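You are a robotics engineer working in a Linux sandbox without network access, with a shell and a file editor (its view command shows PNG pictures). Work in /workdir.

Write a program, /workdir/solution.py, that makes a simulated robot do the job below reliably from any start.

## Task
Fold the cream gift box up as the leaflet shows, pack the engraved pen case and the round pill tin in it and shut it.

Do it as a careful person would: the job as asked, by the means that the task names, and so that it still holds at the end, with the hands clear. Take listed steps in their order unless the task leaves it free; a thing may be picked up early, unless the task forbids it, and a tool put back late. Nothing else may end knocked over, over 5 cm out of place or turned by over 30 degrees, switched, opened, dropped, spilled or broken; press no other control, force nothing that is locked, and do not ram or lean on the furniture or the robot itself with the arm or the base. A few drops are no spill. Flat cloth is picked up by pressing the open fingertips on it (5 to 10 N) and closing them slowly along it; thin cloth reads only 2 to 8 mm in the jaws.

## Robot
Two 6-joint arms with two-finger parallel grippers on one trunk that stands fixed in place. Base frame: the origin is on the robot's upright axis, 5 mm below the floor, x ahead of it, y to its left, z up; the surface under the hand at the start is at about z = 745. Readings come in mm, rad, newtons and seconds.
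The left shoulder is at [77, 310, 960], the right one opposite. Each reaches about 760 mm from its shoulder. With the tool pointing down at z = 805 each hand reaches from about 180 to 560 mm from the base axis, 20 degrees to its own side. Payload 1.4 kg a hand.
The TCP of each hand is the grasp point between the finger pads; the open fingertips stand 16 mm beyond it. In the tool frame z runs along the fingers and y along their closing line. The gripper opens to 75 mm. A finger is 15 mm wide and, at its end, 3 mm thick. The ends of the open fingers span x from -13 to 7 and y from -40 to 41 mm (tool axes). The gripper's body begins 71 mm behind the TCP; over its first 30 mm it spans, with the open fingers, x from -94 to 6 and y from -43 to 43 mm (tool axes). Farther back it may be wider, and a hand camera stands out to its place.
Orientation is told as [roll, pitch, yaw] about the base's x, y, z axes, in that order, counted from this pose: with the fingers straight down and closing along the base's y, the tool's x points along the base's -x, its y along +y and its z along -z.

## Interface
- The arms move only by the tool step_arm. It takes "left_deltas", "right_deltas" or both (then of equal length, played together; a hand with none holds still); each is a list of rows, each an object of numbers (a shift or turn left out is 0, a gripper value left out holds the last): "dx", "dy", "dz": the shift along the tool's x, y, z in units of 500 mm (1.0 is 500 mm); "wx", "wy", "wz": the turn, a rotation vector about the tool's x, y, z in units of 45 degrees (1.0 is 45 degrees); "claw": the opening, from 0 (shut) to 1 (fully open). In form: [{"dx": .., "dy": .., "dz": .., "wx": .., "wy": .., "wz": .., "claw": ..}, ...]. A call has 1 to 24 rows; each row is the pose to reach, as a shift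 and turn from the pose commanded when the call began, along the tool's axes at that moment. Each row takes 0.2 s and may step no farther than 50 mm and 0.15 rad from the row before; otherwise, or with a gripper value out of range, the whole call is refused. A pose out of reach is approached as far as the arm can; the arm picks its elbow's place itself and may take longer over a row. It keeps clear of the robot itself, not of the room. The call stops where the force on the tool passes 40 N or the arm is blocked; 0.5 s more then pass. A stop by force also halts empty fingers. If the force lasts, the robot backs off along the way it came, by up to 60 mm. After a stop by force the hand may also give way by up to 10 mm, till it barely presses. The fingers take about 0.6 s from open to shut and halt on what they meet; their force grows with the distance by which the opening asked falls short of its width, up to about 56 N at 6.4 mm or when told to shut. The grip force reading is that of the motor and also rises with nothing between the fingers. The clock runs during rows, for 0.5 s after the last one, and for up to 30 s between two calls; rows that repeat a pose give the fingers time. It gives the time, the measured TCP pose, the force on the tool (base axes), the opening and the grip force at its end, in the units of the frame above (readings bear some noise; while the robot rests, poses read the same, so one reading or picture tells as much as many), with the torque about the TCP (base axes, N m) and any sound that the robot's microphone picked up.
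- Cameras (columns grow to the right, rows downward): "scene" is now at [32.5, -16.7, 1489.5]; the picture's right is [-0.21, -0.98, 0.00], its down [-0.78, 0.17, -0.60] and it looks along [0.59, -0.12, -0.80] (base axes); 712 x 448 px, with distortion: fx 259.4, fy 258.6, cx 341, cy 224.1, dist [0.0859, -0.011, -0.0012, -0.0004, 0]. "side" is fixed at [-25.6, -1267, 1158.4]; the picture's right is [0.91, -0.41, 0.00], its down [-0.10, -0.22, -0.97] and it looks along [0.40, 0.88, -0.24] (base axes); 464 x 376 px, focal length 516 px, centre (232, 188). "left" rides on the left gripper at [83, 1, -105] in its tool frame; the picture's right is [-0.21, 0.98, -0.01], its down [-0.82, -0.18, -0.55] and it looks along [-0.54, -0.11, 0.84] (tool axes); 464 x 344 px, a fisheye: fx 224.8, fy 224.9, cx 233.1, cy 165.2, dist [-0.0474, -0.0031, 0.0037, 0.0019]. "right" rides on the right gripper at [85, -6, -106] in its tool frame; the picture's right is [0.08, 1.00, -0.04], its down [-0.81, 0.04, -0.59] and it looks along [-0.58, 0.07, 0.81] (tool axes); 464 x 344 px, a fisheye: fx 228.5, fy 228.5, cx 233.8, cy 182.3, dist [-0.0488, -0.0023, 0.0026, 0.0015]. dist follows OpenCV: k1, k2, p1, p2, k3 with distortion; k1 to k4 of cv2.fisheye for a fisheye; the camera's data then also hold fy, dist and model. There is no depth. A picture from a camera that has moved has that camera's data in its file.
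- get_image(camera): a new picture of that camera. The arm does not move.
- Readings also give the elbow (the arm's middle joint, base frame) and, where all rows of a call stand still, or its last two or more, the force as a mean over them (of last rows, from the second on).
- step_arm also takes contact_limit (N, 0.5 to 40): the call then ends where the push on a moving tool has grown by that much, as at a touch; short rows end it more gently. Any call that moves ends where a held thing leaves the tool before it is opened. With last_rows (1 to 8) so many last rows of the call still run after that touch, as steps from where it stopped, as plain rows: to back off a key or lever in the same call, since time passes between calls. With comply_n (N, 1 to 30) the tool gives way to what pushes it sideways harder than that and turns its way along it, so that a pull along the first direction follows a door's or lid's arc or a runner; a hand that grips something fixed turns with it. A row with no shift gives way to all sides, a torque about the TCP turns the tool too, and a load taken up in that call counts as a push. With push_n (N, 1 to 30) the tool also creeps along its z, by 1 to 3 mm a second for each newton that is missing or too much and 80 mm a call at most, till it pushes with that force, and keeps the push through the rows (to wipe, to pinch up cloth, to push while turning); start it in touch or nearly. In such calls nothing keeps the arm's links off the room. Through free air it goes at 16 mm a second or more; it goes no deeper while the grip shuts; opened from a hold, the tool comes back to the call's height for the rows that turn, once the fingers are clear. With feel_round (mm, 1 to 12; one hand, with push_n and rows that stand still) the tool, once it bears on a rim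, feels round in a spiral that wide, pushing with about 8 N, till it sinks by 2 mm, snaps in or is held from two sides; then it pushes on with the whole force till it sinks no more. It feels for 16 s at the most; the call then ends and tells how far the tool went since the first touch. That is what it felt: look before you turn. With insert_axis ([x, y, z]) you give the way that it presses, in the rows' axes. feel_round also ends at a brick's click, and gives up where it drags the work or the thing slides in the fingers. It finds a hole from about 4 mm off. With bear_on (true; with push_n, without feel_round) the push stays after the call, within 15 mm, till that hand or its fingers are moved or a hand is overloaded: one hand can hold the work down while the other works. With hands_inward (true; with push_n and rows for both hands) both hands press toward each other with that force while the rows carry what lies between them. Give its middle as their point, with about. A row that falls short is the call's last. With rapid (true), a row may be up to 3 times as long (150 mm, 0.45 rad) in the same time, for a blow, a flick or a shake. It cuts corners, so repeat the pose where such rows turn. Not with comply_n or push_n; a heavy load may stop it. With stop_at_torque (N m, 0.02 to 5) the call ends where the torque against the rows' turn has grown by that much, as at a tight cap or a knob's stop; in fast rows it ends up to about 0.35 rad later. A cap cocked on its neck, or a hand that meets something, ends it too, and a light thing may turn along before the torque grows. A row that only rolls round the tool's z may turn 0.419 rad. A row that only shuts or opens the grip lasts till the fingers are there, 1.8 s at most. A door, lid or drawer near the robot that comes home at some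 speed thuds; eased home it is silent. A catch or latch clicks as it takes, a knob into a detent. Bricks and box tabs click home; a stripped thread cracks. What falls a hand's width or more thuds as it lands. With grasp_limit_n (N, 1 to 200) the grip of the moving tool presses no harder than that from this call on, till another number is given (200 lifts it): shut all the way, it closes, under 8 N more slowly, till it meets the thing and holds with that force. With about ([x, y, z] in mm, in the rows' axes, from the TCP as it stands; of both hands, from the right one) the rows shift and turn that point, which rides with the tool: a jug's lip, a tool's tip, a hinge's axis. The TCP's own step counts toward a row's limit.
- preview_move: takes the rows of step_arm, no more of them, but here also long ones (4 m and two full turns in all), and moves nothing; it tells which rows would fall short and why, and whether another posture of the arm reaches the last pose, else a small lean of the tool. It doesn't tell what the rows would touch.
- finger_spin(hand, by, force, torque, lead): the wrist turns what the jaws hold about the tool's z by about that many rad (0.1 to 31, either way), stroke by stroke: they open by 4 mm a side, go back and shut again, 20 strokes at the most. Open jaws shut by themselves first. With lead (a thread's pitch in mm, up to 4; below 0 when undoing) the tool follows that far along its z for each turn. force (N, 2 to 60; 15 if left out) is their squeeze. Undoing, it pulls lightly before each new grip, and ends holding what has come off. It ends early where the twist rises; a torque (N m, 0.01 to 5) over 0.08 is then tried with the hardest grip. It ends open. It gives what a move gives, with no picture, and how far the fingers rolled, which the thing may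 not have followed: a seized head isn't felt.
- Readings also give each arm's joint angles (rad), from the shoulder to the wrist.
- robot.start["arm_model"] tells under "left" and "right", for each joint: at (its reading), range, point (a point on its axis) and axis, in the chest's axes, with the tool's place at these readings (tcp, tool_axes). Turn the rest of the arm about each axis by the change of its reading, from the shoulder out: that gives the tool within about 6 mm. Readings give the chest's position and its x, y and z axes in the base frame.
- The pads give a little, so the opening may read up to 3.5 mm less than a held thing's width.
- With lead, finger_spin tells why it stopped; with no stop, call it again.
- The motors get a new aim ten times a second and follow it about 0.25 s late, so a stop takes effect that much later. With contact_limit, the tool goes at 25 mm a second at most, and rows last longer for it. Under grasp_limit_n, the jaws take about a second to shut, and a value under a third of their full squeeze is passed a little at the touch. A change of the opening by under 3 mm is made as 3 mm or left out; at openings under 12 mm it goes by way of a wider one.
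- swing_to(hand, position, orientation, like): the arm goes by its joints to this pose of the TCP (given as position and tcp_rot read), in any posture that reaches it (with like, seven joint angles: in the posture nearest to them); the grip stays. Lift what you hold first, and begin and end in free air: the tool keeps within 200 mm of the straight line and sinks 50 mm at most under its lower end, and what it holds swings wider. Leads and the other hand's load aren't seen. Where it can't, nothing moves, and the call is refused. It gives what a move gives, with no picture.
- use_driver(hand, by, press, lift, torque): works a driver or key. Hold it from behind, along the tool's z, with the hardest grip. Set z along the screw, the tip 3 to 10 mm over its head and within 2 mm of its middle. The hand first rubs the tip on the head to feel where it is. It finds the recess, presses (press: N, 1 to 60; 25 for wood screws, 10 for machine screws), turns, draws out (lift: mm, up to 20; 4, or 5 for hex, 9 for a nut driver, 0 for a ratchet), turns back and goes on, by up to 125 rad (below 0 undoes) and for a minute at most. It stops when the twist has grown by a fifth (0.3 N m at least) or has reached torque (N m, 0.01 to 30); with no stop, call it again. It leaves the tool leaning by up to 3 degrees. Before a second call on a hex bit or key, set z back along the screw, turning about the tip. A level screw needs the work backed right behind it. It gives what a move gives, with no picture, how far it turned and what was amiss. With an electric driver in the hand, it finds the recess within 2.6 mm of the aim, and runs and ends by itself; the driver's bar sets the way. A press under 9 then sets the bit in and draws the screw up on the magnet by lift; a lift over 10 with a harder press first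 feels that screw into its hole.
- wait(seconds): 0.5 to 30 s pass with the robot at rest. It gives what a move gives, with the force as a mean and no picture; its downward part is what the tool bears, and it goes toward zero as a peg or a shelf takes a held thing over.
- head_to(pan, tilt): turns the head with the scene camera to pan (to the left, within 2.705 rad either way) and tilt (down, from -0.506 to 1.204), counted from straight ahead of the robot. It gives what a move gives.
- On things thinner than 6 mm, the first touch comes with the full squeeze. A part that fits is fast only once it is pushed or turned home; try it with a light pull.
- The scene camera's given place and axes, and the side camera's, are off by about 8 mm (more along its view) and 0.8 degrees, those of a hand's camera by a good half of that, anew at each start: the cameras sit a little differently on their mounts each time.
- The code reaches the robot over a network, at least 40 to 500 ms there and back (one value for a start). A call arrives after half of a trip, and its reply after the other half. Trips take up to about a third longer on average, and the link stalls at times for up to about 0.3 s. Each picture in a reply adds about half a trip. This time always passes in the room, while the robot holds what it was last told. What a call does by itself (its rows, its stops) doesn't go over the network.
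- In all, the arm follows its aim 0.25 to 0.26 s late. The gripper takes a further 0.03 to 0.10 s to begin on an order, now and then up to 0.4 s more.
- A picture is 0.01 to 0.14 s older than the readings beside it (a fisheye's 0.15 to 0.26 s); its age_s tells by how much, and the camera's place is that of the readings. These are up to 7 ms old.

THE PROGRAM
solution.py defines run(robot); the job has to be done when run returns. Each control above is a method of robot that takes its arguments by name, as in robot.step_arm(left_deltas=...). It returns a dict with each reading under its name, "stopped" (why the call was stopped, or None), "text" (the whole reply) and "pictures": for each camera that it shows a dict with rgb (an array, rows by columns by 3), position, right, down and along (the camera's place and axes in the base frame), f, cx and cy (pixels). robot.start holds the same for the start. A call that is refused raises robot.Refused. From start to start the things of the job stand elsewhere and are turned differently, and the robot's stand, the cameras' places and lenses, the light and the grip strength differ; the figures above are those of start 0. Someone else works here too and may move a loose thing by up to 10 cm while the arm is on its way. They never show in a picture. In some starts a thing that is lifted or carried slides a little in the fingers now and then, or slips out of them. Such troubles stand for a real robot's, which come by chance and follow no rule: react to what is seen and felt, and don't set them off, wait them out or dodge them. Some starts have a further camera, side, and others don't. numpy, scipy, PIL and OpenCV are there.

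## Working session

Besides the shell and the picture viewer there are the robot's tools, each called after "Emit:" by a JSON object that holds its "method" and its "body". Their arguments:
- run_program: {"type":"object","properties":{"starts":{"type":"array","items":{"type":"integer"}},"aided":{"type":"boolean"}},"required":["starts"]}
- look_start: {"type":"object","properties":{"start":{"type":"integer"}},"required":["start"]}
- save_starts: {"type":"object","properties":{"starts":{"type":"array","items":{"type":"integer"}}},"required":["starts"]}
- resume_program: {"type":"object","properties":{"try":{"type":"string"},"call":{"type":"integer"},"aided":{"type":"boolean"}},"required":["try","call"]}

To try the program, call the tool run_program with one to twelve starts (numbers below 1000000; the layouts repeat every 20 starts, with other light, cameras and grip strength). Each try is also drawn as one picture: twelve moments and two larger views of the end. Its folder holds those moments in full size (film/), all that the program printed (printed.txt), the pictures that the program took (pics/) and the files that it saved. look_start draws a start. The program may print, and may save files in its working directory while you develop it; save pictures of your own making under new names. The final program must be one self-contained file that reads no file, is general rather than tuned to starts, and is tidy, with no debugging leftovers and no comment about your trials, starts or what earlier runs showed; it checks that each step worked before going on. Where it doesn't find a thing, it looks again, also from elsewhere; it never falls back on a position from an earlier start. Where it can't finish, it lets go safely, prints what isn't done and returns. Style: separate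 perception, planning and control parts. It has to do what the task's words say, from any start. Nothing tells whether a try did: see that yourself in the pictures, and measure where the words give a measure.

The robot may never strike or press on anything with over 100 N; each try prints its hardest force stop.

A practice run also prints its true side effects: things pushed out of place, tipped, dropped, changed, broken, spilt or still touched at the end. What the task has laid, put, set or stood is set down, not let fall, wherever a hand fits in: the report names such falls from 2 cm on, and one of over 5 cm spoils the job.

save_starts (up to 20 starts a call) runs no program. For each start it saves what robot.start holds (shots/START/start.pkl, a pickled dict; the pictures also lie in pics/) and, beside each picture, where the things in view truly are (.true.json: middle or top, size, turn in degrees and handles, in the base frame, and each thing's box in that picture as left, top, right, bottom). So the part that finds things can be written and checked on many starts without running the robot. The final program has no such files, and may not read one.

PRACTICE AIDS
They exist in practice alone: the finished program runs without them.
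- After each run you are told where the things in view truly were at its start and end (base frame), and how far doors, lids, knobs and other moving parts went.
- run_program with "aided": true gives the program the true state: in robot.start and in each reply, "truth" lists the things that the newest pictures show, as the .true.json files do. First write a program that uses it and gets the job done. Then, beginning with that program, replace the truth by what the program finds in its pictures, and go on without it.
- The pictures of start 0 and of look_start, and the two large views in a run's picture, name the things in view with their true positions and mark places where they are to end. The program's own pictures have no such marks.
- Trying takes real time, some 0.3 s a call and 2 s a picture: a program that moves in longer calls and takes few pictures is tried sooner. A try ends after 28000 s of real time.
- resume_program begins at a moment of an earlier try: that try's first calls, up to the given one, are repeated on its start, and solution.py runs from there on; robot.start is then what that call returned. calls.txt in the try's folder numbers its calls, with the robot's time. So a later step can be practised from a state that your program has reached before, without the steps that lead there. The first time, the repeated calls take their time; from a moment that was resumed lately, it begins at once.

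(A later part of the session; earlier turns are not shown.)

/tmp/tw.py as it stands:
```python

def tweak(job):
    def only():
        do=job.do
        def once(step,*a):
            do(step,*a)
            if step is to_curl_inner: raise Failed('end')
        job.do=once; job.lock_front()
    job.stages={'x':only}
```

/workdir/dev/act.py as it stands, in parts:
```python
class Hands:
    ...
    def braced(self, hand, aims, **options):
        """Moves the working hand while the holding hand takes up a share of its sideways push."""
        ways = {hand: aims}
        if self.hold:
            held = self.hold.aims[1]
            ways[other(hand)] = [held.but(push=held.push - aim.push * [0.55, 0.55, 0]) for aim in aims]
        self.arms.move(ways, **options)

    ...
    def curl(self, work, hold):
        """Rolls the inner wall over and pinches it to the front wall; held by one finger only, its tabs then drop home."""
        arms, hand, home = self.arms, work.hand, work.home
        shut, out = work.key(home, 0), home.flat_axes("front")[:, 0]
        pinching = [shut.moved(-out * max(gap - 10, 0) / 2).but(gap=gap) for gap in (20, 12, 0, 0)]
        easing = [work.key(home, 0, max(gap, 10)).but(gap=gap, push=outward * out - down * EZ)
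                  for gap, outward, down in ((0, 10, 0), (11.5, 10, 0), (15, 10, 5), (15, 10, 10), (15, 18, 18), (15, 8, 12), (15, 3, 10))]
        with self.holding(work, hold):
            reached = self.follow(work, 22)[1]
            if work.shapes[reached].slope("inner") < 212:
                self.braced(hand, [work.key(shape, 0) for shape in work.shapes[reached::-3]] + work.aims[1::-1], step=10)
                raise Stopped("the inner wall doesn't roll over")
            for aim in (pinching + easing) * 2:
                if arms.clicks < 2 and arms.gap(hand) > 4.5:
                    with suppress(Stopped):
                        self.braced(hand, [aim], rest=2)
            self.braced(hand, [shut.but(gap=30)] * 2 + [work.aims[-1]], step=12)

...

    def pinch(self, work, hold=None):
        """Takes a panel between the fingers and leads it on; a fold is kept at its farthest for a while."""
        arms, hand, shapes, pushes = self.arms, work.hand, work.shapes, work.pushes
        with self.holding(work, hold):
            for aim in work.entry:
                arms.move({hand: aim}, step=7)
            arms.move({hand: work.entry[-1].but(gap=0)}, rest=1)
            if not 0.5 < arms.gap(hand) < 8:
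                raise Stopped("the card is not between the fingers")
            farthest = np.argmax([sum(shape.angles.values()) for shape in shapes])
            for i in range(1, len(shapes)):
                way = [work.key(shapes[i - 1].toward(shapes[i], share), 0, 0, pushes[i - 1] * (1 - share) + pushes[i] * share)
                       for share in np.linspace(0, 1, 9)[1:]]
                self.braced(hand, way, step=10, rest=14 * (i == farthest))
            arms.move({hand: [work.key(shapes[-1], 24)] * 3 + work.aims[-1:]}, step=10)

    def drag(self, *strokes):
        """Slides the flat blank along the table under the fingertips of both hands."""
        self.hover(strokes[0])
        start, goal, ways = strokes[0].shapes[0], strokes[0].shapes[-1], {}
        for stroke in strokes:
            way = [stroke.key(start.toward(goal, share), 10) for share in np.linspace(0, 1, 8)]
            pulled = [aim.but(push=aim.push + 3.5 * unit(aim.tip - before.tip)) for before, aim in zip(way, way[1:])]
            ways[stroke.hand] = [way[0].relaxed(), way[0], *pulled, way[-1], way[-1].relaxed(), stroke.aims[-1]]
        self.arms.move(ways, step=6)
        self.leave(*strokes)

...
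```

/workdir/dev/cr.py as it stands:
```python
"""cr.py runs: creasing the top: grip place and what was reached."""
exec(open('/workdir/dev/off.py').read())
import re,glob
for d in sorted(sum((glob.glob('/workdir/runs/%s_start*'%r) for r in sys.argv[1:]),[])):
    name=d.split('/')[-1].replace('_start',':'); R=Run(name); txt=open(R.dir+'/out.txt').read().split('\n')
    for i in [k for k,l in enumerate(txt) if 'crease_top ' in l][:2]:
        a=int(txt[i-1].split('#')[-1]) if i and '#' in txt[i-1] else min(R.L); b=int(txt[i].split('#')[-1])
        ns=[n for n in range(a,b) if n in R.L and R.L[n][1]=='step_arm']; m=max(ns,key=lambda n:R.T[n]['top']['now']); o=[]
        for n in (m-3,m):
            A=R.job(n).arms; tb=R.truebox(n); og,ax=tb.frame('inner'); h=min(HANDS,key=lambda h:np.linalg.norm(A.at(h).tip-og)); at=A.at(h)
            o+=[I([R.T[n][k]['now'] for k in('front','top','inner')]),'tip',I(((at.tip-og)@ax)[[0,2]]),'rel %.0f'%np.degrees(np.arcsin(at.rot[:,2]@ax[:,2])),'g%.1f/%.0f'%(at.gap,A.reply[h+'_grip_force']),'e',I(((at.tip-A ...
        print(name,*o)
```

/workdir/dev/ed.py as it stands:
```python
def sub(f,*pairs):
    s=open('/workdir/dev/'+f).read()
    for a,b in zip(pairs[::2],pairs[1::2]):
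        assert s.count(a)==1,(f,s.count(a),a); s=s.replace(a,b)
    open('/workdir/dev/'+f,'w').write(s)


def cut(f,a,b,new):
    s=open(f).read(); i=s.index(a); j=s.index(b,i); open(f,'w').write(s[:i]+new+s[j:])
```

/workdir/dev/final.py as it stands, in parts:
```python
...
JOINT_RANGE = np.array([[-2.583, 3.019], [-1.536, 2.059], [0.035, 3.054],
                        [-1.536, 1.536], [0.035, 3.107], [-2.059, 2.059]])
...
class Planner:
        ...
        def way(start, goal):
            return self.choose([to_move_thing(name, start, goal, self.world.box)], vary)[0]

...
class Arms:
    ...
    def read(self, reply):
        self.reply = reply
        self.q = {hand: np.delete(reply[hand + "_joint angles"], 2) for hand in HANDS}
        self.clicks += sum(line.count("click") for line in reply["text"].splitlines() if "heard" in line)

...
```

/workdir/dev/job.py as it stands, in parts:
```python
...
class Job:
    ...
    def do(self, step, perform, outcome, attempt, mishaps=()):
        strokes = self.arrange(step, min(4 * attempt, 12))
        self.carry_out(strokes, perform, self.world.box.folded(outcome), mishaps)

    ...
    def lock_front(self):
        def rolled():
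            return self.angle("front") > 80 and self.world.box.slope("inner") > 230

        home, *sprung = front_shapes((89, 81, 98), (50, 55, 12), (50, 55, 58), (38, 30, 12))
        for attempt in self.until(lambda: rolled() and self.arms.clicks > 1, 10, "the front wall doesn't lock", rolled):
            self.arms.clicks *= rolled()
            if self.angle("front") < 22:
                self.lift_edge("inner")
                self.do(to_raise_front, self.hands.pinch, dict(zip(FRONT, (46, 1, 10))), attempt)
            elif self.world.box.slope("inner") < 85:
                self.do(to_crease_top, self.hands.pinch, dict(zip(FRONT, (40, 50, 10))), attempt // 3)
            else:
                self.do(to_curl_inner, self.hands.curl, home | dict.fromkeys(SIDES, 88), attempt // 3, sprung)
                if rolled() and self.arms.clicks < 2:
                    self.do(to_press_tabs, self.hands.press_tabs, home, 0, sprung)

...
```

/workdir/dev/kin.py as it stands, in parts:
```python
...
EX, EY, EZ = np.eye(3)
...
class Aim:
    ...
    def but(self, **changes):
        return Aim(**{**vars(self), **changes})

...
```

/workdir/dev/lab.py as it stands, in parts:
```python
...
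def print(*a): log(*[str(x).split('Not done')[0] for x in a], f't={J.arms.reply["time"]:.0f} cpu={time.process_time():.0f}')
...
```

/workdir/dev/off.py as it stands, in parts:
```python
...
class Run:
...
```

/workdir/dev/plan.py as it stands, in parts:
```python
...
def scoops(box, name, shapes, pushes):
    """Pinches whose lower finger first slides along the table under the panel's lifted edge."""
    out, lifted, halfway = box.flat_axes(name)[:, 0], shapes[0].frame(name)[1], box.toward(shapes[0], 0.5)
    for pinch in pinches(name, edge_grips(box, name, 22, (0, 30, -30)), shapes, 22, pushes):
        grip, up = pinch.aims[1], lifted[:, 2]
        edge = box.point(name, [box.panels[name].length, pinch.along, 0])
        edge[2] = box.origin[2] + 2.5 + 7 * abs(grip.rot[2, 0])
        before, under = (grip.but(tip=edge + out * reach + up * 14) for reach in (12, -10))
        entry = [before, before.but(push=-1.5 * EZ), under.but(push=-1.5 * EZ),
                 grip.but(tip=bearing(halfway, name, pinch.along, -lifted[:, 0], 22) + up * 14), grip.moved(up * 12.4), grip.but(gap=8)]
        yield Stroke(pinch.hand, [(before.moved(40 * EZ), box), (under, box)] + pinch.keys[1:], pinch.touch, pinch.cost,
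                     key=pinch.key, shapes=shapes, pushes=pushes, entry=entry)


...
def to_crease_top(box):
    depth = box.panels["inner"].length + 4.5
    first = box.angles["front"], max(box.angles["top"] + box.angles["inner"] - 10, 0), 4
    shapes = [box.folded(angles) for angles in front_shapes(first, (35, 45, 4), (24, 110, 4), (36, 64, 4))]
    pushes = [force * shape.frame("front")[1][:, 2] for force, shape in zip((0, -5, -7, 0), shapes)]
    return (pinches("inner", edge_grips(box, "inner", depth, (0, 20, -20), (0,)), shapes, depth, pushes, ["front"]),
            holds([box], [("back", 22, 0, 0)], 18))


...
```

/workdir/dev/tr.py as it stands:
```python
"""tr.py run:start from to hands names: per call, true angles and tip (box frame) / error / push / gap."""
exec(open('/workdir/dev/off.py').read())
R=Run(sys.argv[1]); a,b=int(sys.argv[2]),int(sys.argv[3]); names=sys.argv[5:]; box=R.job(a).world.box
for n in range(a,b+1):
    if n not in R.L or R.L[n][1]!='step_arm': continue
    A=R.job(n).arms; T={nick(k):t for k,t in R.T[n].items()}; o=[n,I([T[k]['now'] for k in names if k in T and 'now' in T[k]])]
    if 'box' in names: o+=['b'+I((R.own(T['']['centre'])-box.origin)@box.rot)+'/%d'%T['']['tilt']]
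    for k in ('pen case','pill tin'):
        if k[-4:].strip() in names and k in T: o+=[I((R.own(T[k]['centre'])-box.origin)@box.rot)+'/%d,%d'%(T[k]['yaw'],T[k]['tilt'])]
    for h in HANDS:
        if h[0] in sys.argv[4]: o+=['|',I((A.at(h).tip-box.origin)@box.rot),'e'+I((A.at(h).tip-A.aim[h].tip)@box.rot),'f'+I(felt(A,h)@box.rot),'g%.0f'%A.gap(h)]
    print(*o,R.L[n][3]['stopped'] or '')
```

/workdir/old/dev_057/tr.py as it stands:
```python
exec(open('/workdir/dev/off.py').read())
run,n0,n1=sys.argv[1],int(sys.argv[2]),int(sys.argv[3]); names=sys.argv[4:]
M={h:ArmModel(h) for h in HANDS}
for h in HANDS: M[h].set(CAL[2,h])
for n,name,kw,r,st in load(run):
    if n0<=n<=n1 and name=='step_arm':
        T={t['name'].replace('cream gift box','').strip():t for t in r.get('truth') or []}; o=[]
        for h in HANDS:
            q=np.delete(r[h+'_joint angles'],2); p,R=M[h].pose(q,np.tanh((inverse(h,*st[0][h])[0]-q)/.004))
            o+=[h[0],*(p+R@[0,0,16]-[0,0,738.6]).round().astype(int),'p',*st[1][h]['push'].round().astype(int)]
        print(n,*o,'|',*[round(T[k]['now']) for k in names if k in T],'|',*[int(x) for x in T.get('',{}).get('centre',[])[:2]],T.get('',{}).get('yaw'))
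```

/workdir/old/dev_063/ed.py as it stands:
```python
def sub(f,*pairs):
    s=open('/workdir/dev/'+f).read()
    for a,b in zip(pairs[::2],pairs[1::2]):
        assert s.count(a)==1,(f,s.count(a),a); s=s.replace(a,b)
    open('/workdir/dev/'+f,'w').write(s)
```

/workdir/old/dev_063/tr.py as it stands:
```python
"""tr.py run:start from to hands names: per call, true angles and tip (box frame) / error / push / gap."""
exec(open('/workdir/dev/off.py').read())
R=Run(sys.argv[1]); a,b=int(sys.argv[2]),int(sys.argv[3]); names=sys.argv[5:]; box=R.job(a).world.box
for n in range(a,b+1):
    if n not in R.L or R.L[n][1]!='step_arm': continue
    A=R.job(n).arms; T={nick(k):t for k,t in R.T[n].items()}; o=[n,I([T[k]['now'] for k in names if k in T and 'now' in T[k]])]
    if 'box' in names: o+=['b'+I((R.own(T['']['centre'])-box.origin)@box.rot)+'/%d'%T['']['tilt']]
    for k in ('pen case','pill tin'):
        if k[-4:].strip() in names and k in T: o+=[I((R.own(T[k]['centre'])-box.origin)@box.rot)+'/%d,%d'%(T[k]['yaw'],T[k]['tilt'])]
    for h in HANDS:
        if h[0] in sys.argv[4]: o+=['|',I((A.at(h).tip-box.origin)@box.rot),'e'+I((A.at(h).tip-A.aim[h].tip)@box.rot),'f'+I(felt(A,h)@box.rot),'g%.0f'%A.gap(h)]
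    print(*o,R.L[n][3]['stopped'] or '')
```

Emit:
{"method": "resume_program", "body": {"try": "071_start19", "call": 401, "aided": true}}

```text
start 19: the program ran to its end; ended at 991 s after 42 calls; force stops 0; side effects: none; picture: runs/079_start19/film.png
truly, at the start (base frame, mm): cream gift box middle [307.0, -66.0, 751.0], turned 171.0 degrees; engraved pen case middle [408.0, -514.0, 760.0], turned -177.0 degrees; cream gift box inside top [307.0, -67.0, 753.0], turned 171.0 degrees; round pill tin middle [299.0, 316.0, 759.0], turned 135.0 degrees; cream gift box front wall middle [323.0, 43.0, 751.0], turned to -0.0 degrees (shut 90.0, open 0.0); cream gift box wall top middle [328.0, 72.0, 751.0], turned to -0.0 degrees (shut 90.0, open 0.0); cream gift box right front ear middle [201.0, 61.0, 751.0], turned to -0.0 degrees (shut 90.0, open 0.0); cream gift box inner wall middle [332.0, 101.0, 751.0], turned to -0.0 degrees (shut 90.0, open 0.0); cream gift box right side middle [184.0, -47.0, 751.0], turned to 0.0 degrees (shut 90.0, open 0.0); cream gift box left front ear middle [445.0, 24.0, 751.0], turned to -0.0 degrees (shut 90.0, open 0.0); cream gift box left side middle [429.0, -84.0, 751.0], turned to 0.0 degrees (shut 90.0, open 0.0); cream gift box lid flap middle [260.0, -376.0, 751.0], turned to 0.0 degrees (shut 90.0, open 0.0); cream gift box back wall middle [290.0, -174.0, 751.0], turned to -0.0 degrees (shut 90.0, open 0.0); cream gift box right back ear middle [168.0, -155.0, 751.0], turned to 0.0 degrees (shut 90.0, open 0.0); cream gift box left back ear middle [413.0, -192.0, 751.0], turned to 0.0 degrees (shut 90.0, open 0.0); cream gift box lid middle [275.0, -277.0, 751.0], turned to 0.0 degrees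 (shut 90.0, open 0.0)
truly, at the end (base frame, mm): cream gift box middle [387.0, 129.0, 751.0], turned 171.0 degrees; engraved pen case middle [408.0, -514.0, 760.0], turned -177.0 degrees; cream gift box inside top [387.0, 127.0, 753.0], turned 171.0 degrees; round pill tin middle [266.0, 391.0, 759.0], turned 134.0 degrees; cream gift box wall top middle [401.0, 208.0, 804.0], turned to 80.1 degrees (shut 90.0, open 0.0); cream gift box leaflet middle [600.0, -234.0, 882.0], turned -92.0 degrees; cream gift box front wall middle [401.0, 212.0, 777.0], turned to 89.5 degrees (shut 90.0, open 0.0); cream gift box inner wall middle [400.0, 205.0, 779.0], turned to 99.0 degrees (shut 90.0, open 0.0); cream gift box left front ear middle [468.0, 197.0, 778.0], turned to 89.6 degrees (shut 90.0, open 0.0); cream gift box lid flap middle [336.0, -181.0, 751.0], turned to 0.0 degrees (shut 90.0, open 0.0); cream gift box right side middle [291.0, 145.0, 777.0], turned to 88.7 degrees (shut 90.0, open 0.0)
truly, parts that move: cream gift box front wall turns from 90 (shut) to 0 (open) degrees: -0 at the start, -0 to 90.7 on the way, 89.5 at the end; cream gift box wall top turns from 90 (shut) to 0 (open) degrees: -0 at the start, -0 to 98 on the way, 80.1 at the end; cream gift box right front ear turns from 90 (shut) to 0 (open) degrees: -0 at the start, -0 to 96.4 on the way, 89.6 at the end; cream gift box inner wall turns from 90 (shut) to 0 (open) degrees: -0 at the start, -0 to 110.4 on the way, 99 at the end; cream gift box right side turns from 90 (shut) to 0 (open) degrees: 0 at the start, 0 to 90.5 on the way, 88.7 at the end; cream gift box left front ear turns from 90 (shut) to 0 (open) degrees: -0 at the start, -0 to 101.7 on the way, 89.6 at the end; cream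 gift box left side turns from 90 (shut) to 0 (open) degrees: 0 at the start, 0 to 90.5 on the way, 88.7 at the end; cream gift box lid flap turns from 90 (shut) to 0 (open) degrees: 0 at the start, 0 to 0 on the way, 0 at the end
```

```bash
cd /workdir/dev && python ck.py 078 079;  python tr.py 078:27 461 474 l front top inner | cut -c1-100
```

```text
078:27 [] 69:8.0 70:5.9 . . . 70:6.0 . 70:5.9 71:5.9 . 70:7.1 67:6.0 69:5.8 69:5.9 69:5.8 69:6.0 69:5.9 69:6.0
079:19 [] 93:23.4 74:13.5 70:5.9 70:6.0 70:5.9 71:6.0 78:6.0 . 80:5.9!! 80:7.1 .
461 88,69,86 | -1,70,11 e-1,1,-4 f0,-4,-5 g31 stopped in row 2 (left hand): the held thing left the 
462 89,69,99 | -1,74,11 e-1,0,-2 f0,0,0 g19 
463 90,69,109 | -1,77,12 e-1,-1,-2 f0,0,2 g11 
464 90,70,110 | 0,77,12 e0,-2,-2 f0,1,1 g8 
465 90,70,110 | 0,77,12 e0,-2,-2 f0,1,1 g8 
466 90,70,110 | -1,81,12 e-1,2,-2 f0,10,1 g8 
467 90,70,110 | -2,85,11 e-2,5,-2 f0,9,1 g12 
468 90,70,110 | -1,87,11 e-1,6,-3 f0,9,-4 g16 
469 90,70,110 | -1,87,9 e-1,5,-4 f0,9,-7 g16 
470 90,70,110 | -2,90,7 e-2,8,-6 f0,17,-13 g16 
471 90,71,109 | 0,86,8 e0,5,-5 f0,7,-8 g16 
472 90,71,109 | 1,84,6 e1,2,-8 f0,3,-4 g15 
473 90,70,109 | 0,75,8 e0,1,-6 f0,0,1 g18 
474 90,67,113 | 2,81,8 e2,3,-5 f0,0,3 g9 
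```

```bash
cd /workdir/dev && python - <<'E'
from ed import sub, cut
sub('act.py',"(15, 10, 10), (15, 18, 18), (15, 8, 12), (15, 3, 10))]","(15, 10, 10), (15, 7, 12), (15, 3, 10))]",
"    def pinch(self, work, hold=None):","    def pinch(self, work, hold=None, squeeze=FULL_GRIP):",
"""                self.braced(hand, way, step=10, rest=14 * (i == farthest))
""","""                self.braced(hand, way, step=10, grasp_limit_n=squeeze if i <= farthest else self.FULL_GRIP)
                if i == farthest:
                    self.braced(hand, way[-1:], rest=10, grasp_limit_n=self.FULL_GRIP)
""",
"    def drag(self, *strokes):",'''    def crease(self, work, hold):
        """A light grip lets the card slide out as far as the fingertips need; the full one then sharpens the crease before them."""
        self.pinch(work, hold, 18)

    def drag(self, *strokes):''')
sub('job.py',"self.do(to_crease_top, self.hands.pinch,","self.do(to_crease_top, self.hands.crease,")
E
TWEAK=/tmp/tw.py bash res 074:27:419 074:22:374 074:25:370
```

```text
(no output)
```

Emit:
{"method": "resume_program", "body": {"try": "074_start27", "call": 419, "aided": true}}

```text
start 27: the program ran to its end; ended at 1099 s after 60 calls; force stops 0; side effects: none; picture: runs/080_start27/film.png
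truly, at the start (base frame, mm): cream gift box middle [360.0, 168.0, 750.0], turned 171.0 degrees; engraved pen case middle [490.0, -247.0, 759.0], turned 24.0 degrees; cream gift box inside top [360.0, 166.0, 752.0], turned 171.0 degrees; round pill tin middle [209.0, 352.0, 759.0], turned 171.0 degrees; cream gift box right front ear middle [262.0, 291.0, 750.0], turned to -0.0 degrees (shut 90.0, open 0.0); cream gift box right side middle [245.0, 186.0, 750.0], turned to 0.0 degrees (shut 90.0, open 0.0); cream gift box front wall middle [378.0, 275.0, 750.0], turned to -0.0 degrees (shut 90.0, open 0.0); cream gift box wall top middle [383.0, 305.0, 750.0], turned to -0.0 degrees (shut 90.0, open 0.0); cream gift box inner wall middle [387.0, 334.0, 750.0], turned to -0.0 degrees (shut 90.0, open 0.0); cream gift box right back ear middle [228.0, 80.0, 750.0], turned to 0.0 degrees (shut 90.0, open 0.0); cream gift box left front ear middle [493.0, 253.0, 750.0], turned to -0.0 degrees (shut 90.0, open 0.0); cream gift box lid flap middle [310.0, -139.0, 750.0], turned to 0.0 degrees (shut 90.0, open 0.0); cream gift box back wall middle [343.0, 60.0, 750.0], turned to -0.0 degrees (shut 90.0, open 0.0); cream gift box left side middle [476.0, 149.0, 750.0], turned to 0.0 degrees (shut 90.0, open 0.0); cream gift box left back ear middle [458.0, 43.0, 750.0], turned to 0.0 degrees (shut 90.0, open 0.0); cream gift box right lid wing middle [220.0, -28.0, 750.0], turned to 0.0 degrees (shut 90.0, open 0.0)
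truly, at the end (base frame, mm): cream gift box middle [358.0, 91.0, 751.0], turned -179.0 degrees; engraved pen case middle [539.0, -323.0, 759.0], turned 24.0 degrees; cream gift box inside top [358.0, 89.0, 752.0], turned -179.0 degrees; round pill tin middle [298.0, 489.0, 759.0], turned 124.0 degrees; cream gift box wall top middle [357.0, 169.0, 805.0], turned to 80.4 degrees (shut 90.0, open 0.0); cream gift box front wall middle [357.0, 172.0, 778.0], turned to 89.5 degrees (shut 90.0, open 0.0); cream gift box left front ear middle [419.0, 170.0, 778.0], turned to 89.6 degrees (shut 90.0, open 0.0); cream gift box inner wall middle [357.0, 165.0, 779.0], turned to 98.8 degrees (shut 90.0, open 0.0); cream gift box lid flap middle [366.0, -220.0, 751.0], turned to 0.0 degrees (shut 90.0, open 0.0); cream gift box right front ear middle [294.0, 167.0, 778.0], turned to 89.6 degrees (shut 90.0, open 0.0)
truly, parts that move: cream gift box right front ear turns from 90 (shut) to 0 (open) degrees: -0 at the start, -16.9 to 156.4 on the way, 89.6 at the end; cream gift box right side turns from 90 (shut) to 0 (open) degrees: 0 at the start, 0 to 142.4 on the way, 88.6 at the end; cream gift box front wall turns from 90 (shut) to 0 (open) degrees: -0 at the start, -0.8 to 90.8 on the way, 89.5 at the end; cream gift box wall top turns from 90 (shut) to 0 (open) degrees: -0 at the start, -1.1 to 98 on the way, 80.4 at the end; cream gift box inner wall turns from 90 (shut) to 0 (open) degrees: -0 at the start, -0 to 108.7 on the way, 98.8 at the end; cream gift box right back ear turns from 90 (shut) to 0 (open) degrees: 0 at the start, -16.9 to 157.3 on the way, 89.6 at the end; cream gift box left front ear turns from 90 (shut) to 0 (open) degrees: -0 at the start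, -17.1 to 157.1 on the way, 89.6 at the end; cream gift box lid flap turns from 90 (shut) to 0 (open) degrees: 0 at the start, 0 to 0 on the way, 0 at the end
```

```bash
cd /workdir/dev && python ck.py 080;  python tr.py 080:27 428 434 l front top inner | cut -c1-100; python cr.py 080
```

```text
080:27 ['54^97~60'] 96:25.7 78:17.7 72:5.9 72:6.0 72:5.9 76:6.0 80:5.9!! 80:7.1 .
428 42,3,10 | -22,122,36 e-2,-2,-2 f0,1,1 g3 
429 39,23,24 | -23,128,33 e-3,1,-1 f0,3,-4 g4 
430 24,86,29 | -22,132,27 e-2,2,2 f1,2,-5 g4 
431 24,97,20 | -22,131,26 e-2,1,1 f1,2,-5 g3 
432 36,59,11 | -22,127,36 e-2,1,0 f0,0,0 g2 
433 36,54,13 | -19,105,116 e1,-1,0 f0,0,-1 g24 
434 36,54,13 | 48,318,364 e-1,-1,1 f0,0,0 g24 
080:27 42,3,10 tip -7,0 rel 2 g2.6/58 e -2,-2 1 | 24,97,20 tip -5,0 rel 3 g2.8/58 e 1,1 0 |
```

```bash
cd /workdir/dev && python - <<'E'
from ed import sub, cut
sub('plan.py',"(35, 45, 4), (24, 110, 4), (36, 64, 4)","(35, 45, 4), (19, 115, 4), (34, 66, 4)")
E
python tr.py 074:22 496 501 lr flap back box | cut -c1-170; python tr.py 074:34 586 590 lr flap back box| cut -c1-170; grep -h "raise_back" ../runs/074_start{22,34,29}/out.txt | cut -c1-230; grep -h "lift:w+" ../runs/074_start29/out.txt | cut -c1-200
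```

```text
496 16,0 b0,0,0/0 | -5,-17,-1 e-5,3,-4 f0,1,-15 g0 | 70,-392,110 e70,-70,54 f1,0,0 g28 
497 16,0 b0,0,0/0 | -5,-17,-1 e-5,3,-4 f0,1,-15 g0 | -1,-323,54 e-1,0,-2 f0,0,0 g28 
498 16,0 b0,0,0/0 | -5,-17,-1 e-5,3,-4 f0,1,-15 g0 | -1,-322,17 e-1,1,1 f0,0,0 g28 
499 16,0 b0,0,0/0 | -5,-17,-1 e-5,3,-4 f0,1,-15 g0 | -1,-322,15 e-1,1,-1 f0,0,-1 g28 
500 16,0 b-1,-1,0/0 | -3,-22,3 e-3,-2,0 f0,0,-18 g0 | 2,-317,15 e2,-16,-1 f9,13,-11 g28 stopped in row 4 (right hand): the force on the tool passed its limit at 40 N (the
501 16,0 b-1,-1,0/0 | -4,-18,-1 e-4,2,-5 f0,1,-14 g0 | 1,-307,30 e-1,9,15 f2,1,-7 g67 
586 16,0 b0,0,0/0 | -1,-46,0 e-1,4,-3 f0,0,-17 g0 | -2,-364,54 e-2,-1,-2 f0,0,0 g28 
587 16,0 b0,0,0/0 | -1,-46,0 e-1,4,-3 f0,0,-17 g0 | 2,-365,14 e2,-1,-2 f-1,0,1 g28 
588 16,0 b0,0,0/0 | -1,-46,0 e-1,4,-3 f0,0,-17 g0 | 2,-367,15 e2,-3,-1 f0,1,-2 g28 
589 16,0 b0,-1,0/0 | 0,-51,4 e0,-1,0 f0,0,-19 g0 | 3,-358,15 e3,-16,-1 f7,9,-7 g28 stopped in row 4 (right hand): the force on the tool passed its limit at 40 N (the read
590 16,0 b0,-1,0/0 | 0,-46,-1 e0,4,-4 f-1,1,-15 g0 | 2,-347,30 e0,10,16 f1,0,-5 g67 
raise_back r17/19 STOP#500(stopped in row 4 (right hand): the force on t) -> back=0 #513
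raise_back r17/15 -> back=23^76 #540
raise_back r25/25 STOP#589(stopped in row 4 (right hand): the force on t) -> back=0 #602
raise_back r25/25 -> back=22^76 #629
[raise_back>337,155,7] -> #609
raise_back r18/14 STOP#623(out of reach) STOP#624(out of reach) -> back=20^73 #635
lift:w+ r18 -> w+=0 #471
lift:w+ r18 -> w+=0 #494
lift:w+ r17 -> w+=0 #517
lift:w+ r17 -> w+=0 #540
lift:w+ r14 -> w+=12^29 #560
```

```bash
cd /workdir/dev && python - <<'E'
exec(open('off.py').read())
for r,ns in (('074:22',(499,500,525,526)),('074:34',(588,589)),('074:29',(175,176,623))):
    R=Run(r)
    for n in ns:
        rep=R.L[n][3]; h='right' if 'right_deltas' in R.L[n][2] else 'left'
        print(r,n,h,np.round(rep[h+'_joint angles'],2).tolist(),rep[h+'_ft_force'],(rep['stopped'] or '')[60:330])
print(JOINT_RANGE.T)
E
python tr.py 074:29 455 468 r w+ box | cut -c1-100
```

```text
074:22 499 right [-0.19, 0.65, 0.0, 2.5, -0.64, 0.71, 0.34] [-3.4, -0.2, 4.3] 
074:22 500 right [-0.16, 0.65, 0.0, 2.53, -0.74, 0.76, 0.41] [-0.5, 1.3, -0.6] its limit at 40 N (the readings are from after the stop); the commanded pose is now the measured one
074:22 525 right [-0.04, 0.31, 0.0, 2.56, -0.5, 0.82, 0.51] [-1.3, 2.0, 0.7] 
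074:22 526 right [-0.04, 0.31, 0.0, 2.56, -0.5, 0.82, 0.5] [-2.5, 0.7, 0.6] 
074:34 588 right [-0.46, 0.7, 0.0, 2.27, -0.08, 0.6, -0.04] [-2.0, 1.9, 2.6] 
074:34 589 right [-0.42, 0.68, 0.0, 2.33, -0.18, 0.64, 0.03] [-0.3, 0.0, 0.8] its limit at 40 N (the readings are from after the stop); the commanded pose is now the measured one
455 0 b-2,0,0/0 | 102,-228,-1 e-7,5,-4 f0,-1,-10 g52 
456 0 b-2,0,0/0 | 103,-230,-1 e-7,3,-5 f0,-1,-9 g52 
457 0 b-2,0,0/0 | 102,-229,-1 e-8,5,-5 f1,-1,-10 g52 
458 0 b-1,0,0/0 | 99,-230,-1 e-6,3,-5 f0,-1,-9 g43 
459 0 b-1,0,0/0 | 95,-230,-8 e-9,4,-11 f0,-1,-25 g43 
460 0 b-1,0,0/0 | 93,-229,-8 e-12,4,-11 f-1,-1,-24 g43 
461 0 b-1,0,0/0 | 94,-230,-7 e-11,3,-11 f-1,-1,-23 g36 
462 0 b-1,0,0/0 | 90,-232,-6 e-15,1,-12 f0,-1,-23 g32 
463 0 b-1,0,0/0 | 86,-231,-2 e-18,2,-13 f0,-1,-22 g28 
464 0 b-1,0,0/0 | 82,-231,-1 e-20,3,-16 f0,-1,-20 g24 
465 0 b-1,0,0/0 | 89,-230,1 e-14,3,-10 f2,-1,-16 g24 
466 0 b-1,0,0/0 | 104,-233,10 e-3,0,-2 f0,0,1 g52 
467 0 b-1,0,0/0 | 112,-235,53 e0,-2,-2 f0,0,0 g61 
468 0 b-1,0,0/0 | 57,-462,377 e20,130,11 f-2,1,2 g61 Traceback (most recent call last):
  File "<stdin>", line 6, in <module>
KeyError: 'left_joint angles'
```

```bash
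cd /workdir/dev && python tr.py 074:29 450 454 r w+ | cut -c1-100; python tr.py 074:29 542 548 r w+ | cut -c1-100; cat ../runs/07[014]_*/out.txt | grep "raise_back \|raise_front " | grep -c . ;  cat ../runs/07[014]_*/out.txt | grep "raise_back \|raise_front " | grep STOP | cut -c1-150; cat ../runs/07[014]_*/out.txt | grep -c "lift:[a-z+-]* [lr]"; grep "lift:[a-z+-]* [lr]" ../runs/07[014]_*/out.txt | grep "=[0-6][ ^~]" | sed 's/.*runs.//; s/_start/:/; s/.out.txt//; s/\[.*lift/lift/' | cut -c1-90
```

```text
450 0 | 106,-233,32 e-4,0,0 f0,0,1 g52 
452 0 | 107,-230,-1 e-3,4,-3 f0,0,-10 g52 
453 0 | 106,-231,-1 e-4,2,-3 f0,0,-8 g52 
454 0 | 105,-230,0 e-5,3,-3 f0,0,-10 g52 
542 0 | 111,-244,32 e2,1,1 f0,0,0 g53 
544 0 | 107,-244,-3 e-3,1,-5 f0,0,-8 g53 
545 0 | 105,-243,-3 e-4,2,-5 f0,0,-9 g53 
546 1 | 105,-244,-2 e0,1,-5 f0,0,-8 g43 
547 0 | 102,-242,-9 e-3,3,-11 f0,0,-25 g43 
548 0 | 105,-243,-8 e0,2,-10 f0,0,-26 g43 
55
raise_back r17/19 STOP#500(stopped in row 4 (right hand): the force on t) -> back=0 #513
raise_back r18/14 STOP#623(out of reach) STOP#624(out of reach) -> back=20^73 #635
raise_back r25/25 STOP#589(stopped in row 4 (right hand): the force on t) -> back=0 #602
181
070:0:lift:s- l21 -> s-=4^23 #126
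070:0:lift:s+ l25 -> s+=0^10 at 352,86,-8 #209
070:0:lift:s+ l24 STOP#221(stopped in row 6 (left hand): the held thing ) -> s+=2 at 335,8
070:8:lift:s+ l25 -> s+=4^22 #203
071:11:lift:w+ r25 -> w+=0^11 #426
074:20:lift:s+ l25 -> s+=5^22 #189
074:29:lift:s- l20 STOP#176(stopped in row 8 (left hand): the force on th) -> s-=0 #185
074:29:lift:w+ r18 -> w+=0 #471
074:29:lift:w+ r18 -> w+=0 #494
074:29:lift:w+ r17 -> w+=0 #517
074:29:lift:w+ r17 -> w+=0 #540
074:34:lift:w- r15 -> w-=0^12 #538
```

```bash
cd /workdir/dev && python - <<'E'
from ed import sub, cut
sub('plan.py',"entry = [before, before.but(push=-1.5 * EZ), under.but(push=-1.5 * EZ),","entry = [before, before.but(push=-1.5 * EZ), before, under,")
E
cat kin.py shape.py cam.py
```

```text
"""Folds a flat mailer box, packs a pen case and a pill tin in it and shuts it.

The parts, in order: models of the arms and the box, perception, planning, control and the job.
Lengths are in mm and forces in N; the angles of creases and of a hand's lean are in degrees.
"""
from contextlib import contextmanager, suppress
from functools import cached_property, partial
from itertools import islice, product

import cv2
import numpy as np
from scipy.spatial.transform import Rotation as Rot
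from scipy.stats import siegelslopes

# ======================================================================================
# Models: the arms
# ======================================================================================

HANDS = ("left", "right")
EX, EY, EZ = np.eye(3)
TOOL_DOWN = np.diag([-1.0, 1.0, -1.0])
TOOL_AT_ZERO = np.array([[0, 0, 1], [0, 1, 0], [-1, 0, 0]], float)
JOINT_RANGE = np.array([[-2.583, 3.019], [-1.536, 2.059], [0.035, 3.054],
                        [-1.536, 1.536], [0.035, 3.107], [-2.059, 2.059]])
JOINT_STIFFNESS = np.array([80.0, 80.0, 80.0, 10.0, 10.0, 10.0]) * 1000
TIP = np.array([0.0, 0.0, 16.0])
OPENING = 75.0


def other(hand):
    return HANDS[hand == "left"]


def unit(v):
    v = np.asarray(v, float)
    return v / max(np.linalg.norm(v), 1e-12)


def turn(axis, angle):
    (x, y, z), s, c = axis.tolist(), float(np.sin(angle)), float(np.cos(angle))
    k = 1 - c
    return np.array([[k * x * x + c, k * x * y - s * z, k * x * z + s * y],
                     [k * x * y + s * z, k * y * y + c, k * y * z - s * x],
                     [k * x * z - s * y, k * y * z + s * x, k * z * z + c]])


def tilt(axis, degrees):
    return turn(axis, np.radians(degrees))


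def pointing(z, y):
    """The tool's axes with the fingers along z and closing along y."""
    z = unit(z)
    y = unit(y - z * np.dot(y, z))
    return np.column_stack([np.cross(y, z), y, z])


def rotvec(rot):
    return Rot.from_matrix(rot).as_rotvec()


def from_rotvec(v):
    return turn(unit(v), np.linalg.norm(v))


def from_rpy(rpy):
    return Rot.from_euler("xyz", rpy).as_matrix() @ TOOL_DOWN


def to_rpy(rot):
    return Rot.from_matrix(rot @ TOOL_DOWN).as_euler("xyz")


def chain(hand, q):
    """The joints' points and axes, and the tool's pose."""
    s = 1.0 if hand == "right" else -1.0
    base = np.array([60.0, -300.0 * s, 960.0])
    pan = turn(EZ, s * q[0])
    shoulder = base + pan @ [20, 0, 0]
    elbow = shoulder + pan @ turn(EY, q[1]) @ [0, 0, 264]
    cuff = elbow + pan @ turn(EY, q[1] + q[2] - np.pi / 2) @ [245, 0, 60]
    pitched = pan @ turn(EY, q[1] + q[2] + q[3] - np.pi / 2)
    wrist = cuff + pitched @ [74, 0, 0]
    rot = pitched @ turn(EZ, -s * (q[4] - np.pi / 2)) @ turn(EX, s * q[5]) @ TOOL_AT_ZERO
    points = np.array([base, shoulder, elbow, cuff, wrist, wrist])
    axes = np.array([s * EZ, pan[:, 1], pan[:, 1], pan[:, 1], -s * pitched[:, 2], s * rot[:, 2]])
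    return points, axes, wrist + rot @ [44, 0, 166.3], rot


def forward(hand, q):
    return chain(hand, q)[2:]


def levers(hand, q, point):
    """How far a point of the tool (tool axes) moves for a radian of each joint."""
    points, axes, pos, rot = chain(hand, q)
    arms = pos + rot @ point - points
    return axes[:, [1, 2, 0]] * arms[:, [2, 0, 1]] - axes[:, [2, 0, 1]] * arms[:, [1, 2, 0]]


def inverse(hand, pos, rot):
    """Joint angles for a tool pose (or a list of them), and by how many mm the arm could stretch farther."""
    s = 1.0 if hand == "right" else -1.0
    x, y, z = (pos - rot @ [44, 0, 166.3] - [60.0, -300.0 * s, 960.0]).T
    pan, m = np.arctan2(y, x), (rot @ TOOL_AT_ZERO.T).T
    ahead, across = np.cos(pan) * m[:, 0] + np.sin(pan) * m[:, 1], np.cos(pan) * m[:, 1] - np.sin(pan) * m[:, 0]
    pitch = np.arctan2(-m[0, 2], ahead[0])
    yaw = np.arctan2(across[0], np.hypot(across[1], across[2]))
    roll = np.arctan2(-across[2], across[1])
    out, up = np.hypot(x, y) - 20 - 74 * np.cos(pitch), z + 74 * np.sin(pitch)
    span, upper, fore = np.hypot(out, up), 264.0, np.hypot(245, 60)
    lean = np.arccos(np.clip((span ** 2 + upper ** 2 - fore ** 2) / (2 * span * upper), -1, 1))
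    bend = np.arccos(np.clip((span ** 2 - upper ** 2 - fore ** 2) / (2 * upper * fore), -1, 1))
    q2 = np.arctan2(out, up) - lean
    q3 = bend + np.arctan2(60, 245)
    q = np.array([s * pan, q2, q3, pitch - q2 - q3 + np.pi / 2, np.pi / 2 - s * yaw, s * roll])
    return q.T, upper + fore - span


class Aim:
    """Where a hand is to be: the point between its fingertips, its axes, opening and push."""

    def __init__(self, tip, rot, gap=0.0, push=(0.0, 0.0, 0.0)):
        self.tip, self.rot = np.array(tip, float), rot
        self.gap, self.push = float(gap), np.array(push, float)

    @property
    def pos(self):
        return self.tip - self.rot @ TIP

    def but(self, **changes):
        return Aim(**{**vars(self), **changes})

    def moved(self, shift):
        return self.but(tip=self.tip + shift)

    def relaxed(self):
        return Aim(self.tip, self.rot, self.gap)

    def toward(self, end, share):
        return Aim(self.tip + (end.tip - self.tip) * share,
                   self.rot @ from_rotvec(rotvec(self.rot.T @ end.rot) * share),
                   self.gap + (end.gap - self.gap) * share,
                   self.push + (end.push - self.push) * share)

    def angle_to(self, end):
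        return np.linalg.norm(rotvec(self.rot.T @ end.rot))


class ArmModel:
    """Where the tool and its camera truly are, for given motor readings."""

    SPREAD = np.r_[[0.04] * 6, [6.0] * 3, [0.02] * 3, [0.012] * 3, [0.002] * 6, [2.5] * 3, [0.007] * 3]
    USUAL = np.r_[np.zeros(12), 0.005, 0.012, 0.01, 0.004, 0, 0, 0, 0.0007, 0.001, np.zeros(6)]
    MIDDLE = np.array([380.0, 0.0, 780.0])

    def __init__(self, hand):
        self.hand = hand
        self.set(np.zeros(len(self.SPREAD)))

    def set(self, scores):
        self.scores = np.array(scores, float)
        x = self.USUAL + self.scores * self.SPREAD
        self.offset, self.shift, self.tilt = x[:6], x[6:9], from_rotvec(x[9:12])
        self.sag, self.play = np.r_[0, x[12:15], 0, 0], x[15:21]
        self.camera_shift, self.camera_tilt = x[21:24], from_rotvec(x[24:27])

    def weight(self, q):
        return -levers(self.hand, q, [-40, 0, -110])[:, 2] / 400

    def pose(self, q, drive=0.0, weight=None):
        weight = self.weight(q) if weight is None else weight
        pos, rot = forward(self.hand, q + self.offset + self.sag * weight - self.play * drive)
        return self.MIDDLE + self.shift + self.tilt @ (pos - self.MIDDLE), self.tilt @ rot

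    def rough_joints(self, pos, rot):
        q, spare = inverse(self.hand, self.MIDDLE + (pos - self.MIDDLE - self.shift) @ self.tilt, self.tilt.T @ rot)
        return q - self.offset, spare

    def joints(self, aim):
        q, spare = self.rough_joints(aim.pos, aim.rot)
        return q - self.sag * self.weight(q), spare

    def aim(self, q, gap, drive=0.0):
        pos, rot = self.pose(q, drive)
        return Aim(pos + rot @ TIP, rot, gap)


def beads(start, end, count, radius):
    shares = np.arange(count)[:, None] / max(count - 1, 1)
    return (1 - shares) * [*start, radius] + shares * [*end, radius]


def finger_balls(side):
    rows = []
    for depth, count in ((3, 2), (14, 3), (28, 4), (45, 4), (65, 4)):
        half = 1.5 + 0.115 * depth
        rows.append(beads([7 - half, side * half, 16 - depth], [half - 8 - 1.05 * depth, side * half, 16 - depth], count, half))
    return np.vstack(rows + [[[-92, side * 9, -56, 10]]])


FINGER_BALLS = np.vstack([finger_balls(1), finger_balls(-1)])
FINGERS = len(FINGER_BALLS)
HAND_BALLS = np.vstack([beads([x, -29, -86], [x, 29, -86], 3, 19) for x in (-8, -44, -80)]
                       + [beads([-44, 0, -120], [-44, 0, -180], 3, 34), beads([0, 0, -150], [62, 0, -120], 4, 10),
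                          [[88, 0, -112, 21]]])


def hand_balls(aim):
    balls = np.vstack([FINGER_BALLS, HAND_BALLS])
    balls[:FINGERS, 1] += np.sign(balls[:FINGERS, 1]) * aim.gap / 2
    balls[:, :3] = aim.pos + balls[:, :3] @ aim.rot.T
    return balls


def arm_balls(hand, q, aim):
    """The arm's shape as balls (x, y, z, radius), the fingers first."""
    points, axes = chain(hand, q)[:2]
    shoulder, elbow, cuff, wrist = points[1:5]
    knee = elbow + turn(axes[1], q[1] + q[2] - np.pi / 2) @ [0, 0, 60]
    motor = wrist + axes[4] * (55 if hand == "left" else -55)
    return np.vstack([hand_balls(aim), beads(motor, cuff, 3, 38), beads(cuff, knee, 7, 32),
                      beads(elbow, (elbow + shoulder) / 2, 3, 48)])


def apart(one, two):
    """The gap between two sets of balls; the first may be a list of such sets."""
    square = (one[..., :3] ** 2).sum(-1)[..., None] + (two[:, :3] ** 2).sum(1) - 2 * one[..., :3] @ two[:, :3].T
    return (np.sqrt(np.maximum(square, 0)) - one[..., 3:] - two[:, 3]).min((-2, -1))


# ======================================================================================
# Models: the box and the things
# ======================================================================================

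CARD = 3.2
STRIP = 2 * CARD
TABS = (0.15, 0.41)


class Panel:
    """A flat part of the blank. Its axes: x away from its crease, y along it, z to the box's inside."""

    def __init__(self, parent, hinge, out, outline):
        self.parent = parent
        self.hinge = np.array([*hinge, 0.0])
        self.axes = np.column_stack([[*out, 0], np.cross(EZ, [*out, 0]), EZ]).astype(float)
        outline = (np.array(outline, float) - hinge) @ self.axes[:2, :2]
        middle = outline - outline.mean(0)
        self.outline = outline[np.argsort(np.arctan2(middle[:, 1], middle[:, 0]))]
        self.length = self.outline[:, 0].max()
        normals, offsets = borders(self.outline)
        self.planes = np.vstack([np.resize(np.column_stack([normals, 0 * offsets, offsets]), (5, 4)), [0, 0, 1, 0]])


def cut_panels(width, depth, height):
    """The blank's panels, with x across the box and y toward its front wall."""
    a, b, h = width / 2, depth / 2, height
    lid, flap, rim, wing = -b - h, -b - h - depth + 10, b + h + STRIP, a - 4.3
    ear, ear_end, tall = b - 3.3, b - 3 + 0.313 * width, a + h - 1.5

    def both(*points):
        return [(s * x, y) for x, y in points for s in (1, -1)]

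    panels = {"base": Panel(None, (0, 0), (1, 0), both((a, b), (a, -b))),
              "front": Panel("base", (0, b), (0, 1), both((a, b), (a, b + h))),
              "top": Panel("front", (0, b + h), (0, 1), both((a - 3, b + h), (a - 3, rim))),
              "inner": Panel("top", (0, rim), (0, 1), both((a - 3, rim), (a - 5, rim + h - 0.4))),
              "back": Panel("base", (0, -b), (0, -1), both((a - 2, -b), (a - 2, lid))),
              "lid": Panel("back", (0, lid), (0, -1), both((wing, lid), (wing, flap))),
              "flap": Panel("lid", (0, flap), (0, -1), both((a - 10, flap), (a - 21.5, flap - h + 9)))}
    for s, mark in ((1, "+"), (-1, "-")):
        for name, parent, hinge, out, outline in (
                ("side", "base", (a, 0), (1, 0), [(a, ear), (a + h, ear), (a + h, -ear), (a, -ear)]),
                ("front ear", "side" + mark, (a + h / 2, ear), (0, 1),
                 [(a + 3, ear), (a + 3, ear_end), (tall - 10, ear_end), (tall, ear_end - 20), (tall, ear)]),
                ("back ear", "side" + mark, (a + h / 2, -ear), (0, -1),
                 [(a + 3, -ear), (a + 3, lid - 2), (tall - 10, lid - 2), (tall, lid + 19), (tall, -ear)]),
                ("wing", "lid", (wing, (lid + flap) / 2), (1, 0),
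                 [(wing, lid - 3), (wing + 19, lid - 15), (wing + h - 8.5, lid - 47), (wing + h - 8.5, flap + 23),
                  (wing, flap + 7.5)])):
            panels[name + mark] = Panel(parent, *(np.multiply(p, (s, 1)) for p in (hinge, out, outline)))
    return panels


class Box:
    """The blank: its size, where its base lies, and each crease's angle in degrees."""

    def __init__(self, size, origin, yaw, angles=None, panels=None):
        self.size, self.origin, self.yaw = np.array(size, float), np.array(origin, float), yaw
        self.rot = turn(EZ, yaw)
        self.panels = panels or cut_panels(*size)
        self.angles = {**dict.fromkeys(self.panels, 0.0), **(angles or {})}
        tipped, arm = self.rot @ turn(EX, -np.radians(self.angles["base"])), EY * self.size[1] / 2
        self.frames = {"base": (self.origin + EZ * CARD / 2 + (tipped - self.rot) @ arm, tipped)}

    def folded(self, angles):
        return Box(self.size, self.origin, self.yaw, {**self.angles, **angles}, self.panels)

    def toward(self, end, share):
        angles = {name: a + (end.angles[name] - a) * share for name, a in self.angles.items()}
        return Box(self.size, self.origin + (end.origin - self.origin) * share,
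                   self.yaw + (end.yaw - self.yaw) * share, angles, self.panels)

    def placed(self, origin, yaw):
        return Box(self.size, origin, yaw, self.angles, self.panels)

    def frame(self, name):
        if name not in self.frames:
            panel = self.panels[name]
            parent = self.panels[panel.parent]
            origin, rot = self.frame(panel.parent)
            flat = rot @ parent.axes.T
            self.frames[name] = (origin + flat @ (panel.hinge - parent.hinge),
                                 flat @ panel.axes @ turn(EY, -np.radians(self.angles[name])))
        return self.frames[name]

    def point(self, name, local):
        origin, rot = self.frame(name)
        return origin + np.asarray(local, float) @ rot.T

    def corners(self, name):
        outline = self.panels[name].outline
        return self.point(name, np.column_stack([outline, np.zeros(len(outline))]))

    def overhanging(self, eye):
        """The panels whose face toward the eye is upright or looks down, and so takes on the table's colour."""
        frames = {name: self.frame(name) for name in self.panels}
        return [name for name, (origin, axes) in frames.items() if axes[2, 2] * np.sign((eye - origin) @ axes[:, 2]) < 0.35]

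    def slabs(self, names=None):
        return [np.vstack([self.corners(name) + self.frame(name)[1][:, 2] * side for side in (CARD / 2, -CARD / 2)])
                for name in (self.panels if names is None else names)]

    def slope(self, name):
        """How far a panel has turned from flat, together with the panels that it hangs on."""
        return self.angles[name] + (self.slope(self.panels[name].parent) if name != "base" else 0)

    def lift(self, name):
        """How high a panel's free edge is off the table."""
        return self.point(name, [self.panels[name].length, 0, -CARD / 2])[2] - self.origin[2]

    def flat_axes(self, name):
        return self.rot @ self.panels[name].axes

    @cached_property
    def lying(self):
        return [name for name in self.panels if self.corners(name)[:, 2].max() < self.origin[2] + 7]

    @cached_property
    def planes(self):
        normals = [panel.planes[:, :3] @ self.frame(name)[1].T for name, panel in self.panels.items()]
        offsets = [panel.planes[:, 3] + n @ self.frame(name)[0] for n, (name, panel) in zip(normals, self.panels.items())]
        return np.stack(normals, 1), np.stack(offsets, 1)[..., None]

    @cached_property
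    def balls(self):
        corners = [self.corners(name) for name in self.panels]
        return np.vstack([beads(a, b, int(np.linalg.norm(b - a) / 30) + 2, 2)[1:]
                          for c in corners for a, b in zip(c, np.roll(c, 1, 0))])

    def heights(self, points):
        """How far points lie beyond the five edges and the face of each panel."""
        normals, offsets = self.planes
        return normals @ points.T - offsets

    def distances(self, points):
        heights = self.heights(points)
        return np.hypot(np.maximum(heights[:5].max(0), 0), heights[5]) - CARD / 2

    def hit(self, eye, points):
        """At what share of the way from the eye to each point the card is first met."""
        start = self.heights(eye[None])
        ways = self.heights(points.reshape(-1, 3)) - start + 1e-9
        shares = (np.array([CARD / 2, -CARD / 2])[:, None, None] - start[5]) / ways[5]
        inside = (start[:5] + shares[:, None] * ways[:5]).max(1) < 0
        return np.where(inside & (shares > 0), shares, np.inf).min((0, 1)).reshape(points.shape[:-1])


class Thing:
    """A flat thing with rounded ends: its length, width and height, and the middle of its underside."""

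    def __init__(self, size, centre=(400, 0, 745), yaw=0.0):
        self.size, self.centre, self.yaw = np.array(size, float), np.array(centre, float), yaw
        self.rot, self.round = turn(EZ, yaw), size[0] == size[1]
        self.reach = self.rot[:, 0] * (size[0] - size[1]) / 2
        middle = self.centre + EZ * (size[2] - size[1] / 2)
        self.balls = beads(middle - self.reach, middle + self.reach, 1 if self.round else 7, size[1] / 2 + 3)

    def placed(self, centre, yaw):
        return Thing(self.size, centre, yaw)

    def corners(self):
        angles = np.arange(20) * np.pi / 10
        ring = np.column_stack([np.cos(angles), np.sin(angles), 0 * angles]) * (self.size[1] / 2 - 1)
        return np.vstack([self.centre + ring + end * self.reach + EZ * self.size[2] * level for end in (1, -1) for level in (0.35, 0.85)])


THINGS = {"pen case": Thing((140, 34, 20)), "pill tin": Thing((54, 54, 19))}


def borders(outline):
    edges = np.roll(outline, -1, 0) - outline
    normals = edges[:, ::-1] * [1, -1] / np.linalg.norm(edges, axis=1)[:, None]
    return normals, (outline * normals).sum(1)


def beyond(flat, outline):
    """How far points lie outside a convex, anticlockwise outline (below 0 inside)."""
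    normals, offsets = borders(outline)
    return (flat @ normals.T - offsets).max(-1)


class World:
    """What is known of the box, the table and the things to pack."""

    def __init__(self):
        self.box = self.table = None
        self.things = {}
        self.doubt = 25.0

    def without_things(self):
        bare = World()
        bare.box, bare.table, bare.doubt = self.box, self.table, self.doubt
        return bare


# ======================================================================================
# Perception
# ======================================================================================

class Camera:
    """A picture with its lens and its place: rot has the columns right, down, along."""

    def __init__(self, pic):
        self.rgb = np.asarray(pic["rgb"])
        self.pos = np.array(pic["position"], float)
        u, _, vt = np.linalg.svd(np.column_stack([pic["right"], pic["down"], pic["along"]]))
        self.rot = u @ vt
        self.focal = np.array([pic["f"], pic.get("fy", pic["f"])], float)
        self.centre = np.array([pic["cx"], pic["cy"]], float) - 0.5
        self.dist = np.zeros(5) if pic.get("dist") is None else np.array(pic["dist"], float)
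        self.fisheye = pic.get("model") == "fisheye"

    def pixels(self, local):
        k = self.dist
        if self.fisheye:
            r = np.maximum(np.hypot(local[..., 0], local[..., 1]), 1e-9)
            a = np.minimum(np.arctan2(r, local[..., 2]), 1.6)
            a2 = a * a
            bent = a * (1 + a2 * (k[0] + a2 * (k[1] + a2 * (k[2] + a2 * k[3]))))
            flat = local[..., :2] * (bent / r)[..., None]
        else:
            depth = np.maximum(local[..., 2], np.hypot(local[..., 0], local[..., 1]) / 2.2 + 1e-9)
            x, y = local[..., 0] / depth, local[..., 1] / depth
            r2 = x * x + y * y
            g = 1 + r2 * (k[0] + r2 * (k[1] + r2 * k[4]))
            flat = np.stack([x * g + 2 * k[2] * x * y + k[3] * (r2 + 2 * x * x),
                             y * g + k[2] * (r2 + 2 * y * y) + 2 * k[3] * x * y], -1)
        return flat * self.focal + self.centre

    def project(self, points):
        return self.pixels((np.asarray(points, float) - self.pos) @ self.rot)

    def rays(self, pixels):
        flat = ((np.asarray(pixels, float).reshape(-1, 1, 2) - self.centre) / self.focal)
        if self.fisheye:
            flat = cv2.fisheye.undistortPoints(flat, np.eye(3), self.dist[:4])
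        else:
            flat = cv2.undistortPoints(flat, np.eye(3), self.dist)
        local = np.column_stack([flat.reshape(-1, 2), np.ones(len(flat))])
        return (local / np.linalg.norm(local, axis=1)[:, None]) @ self.rot.T
```

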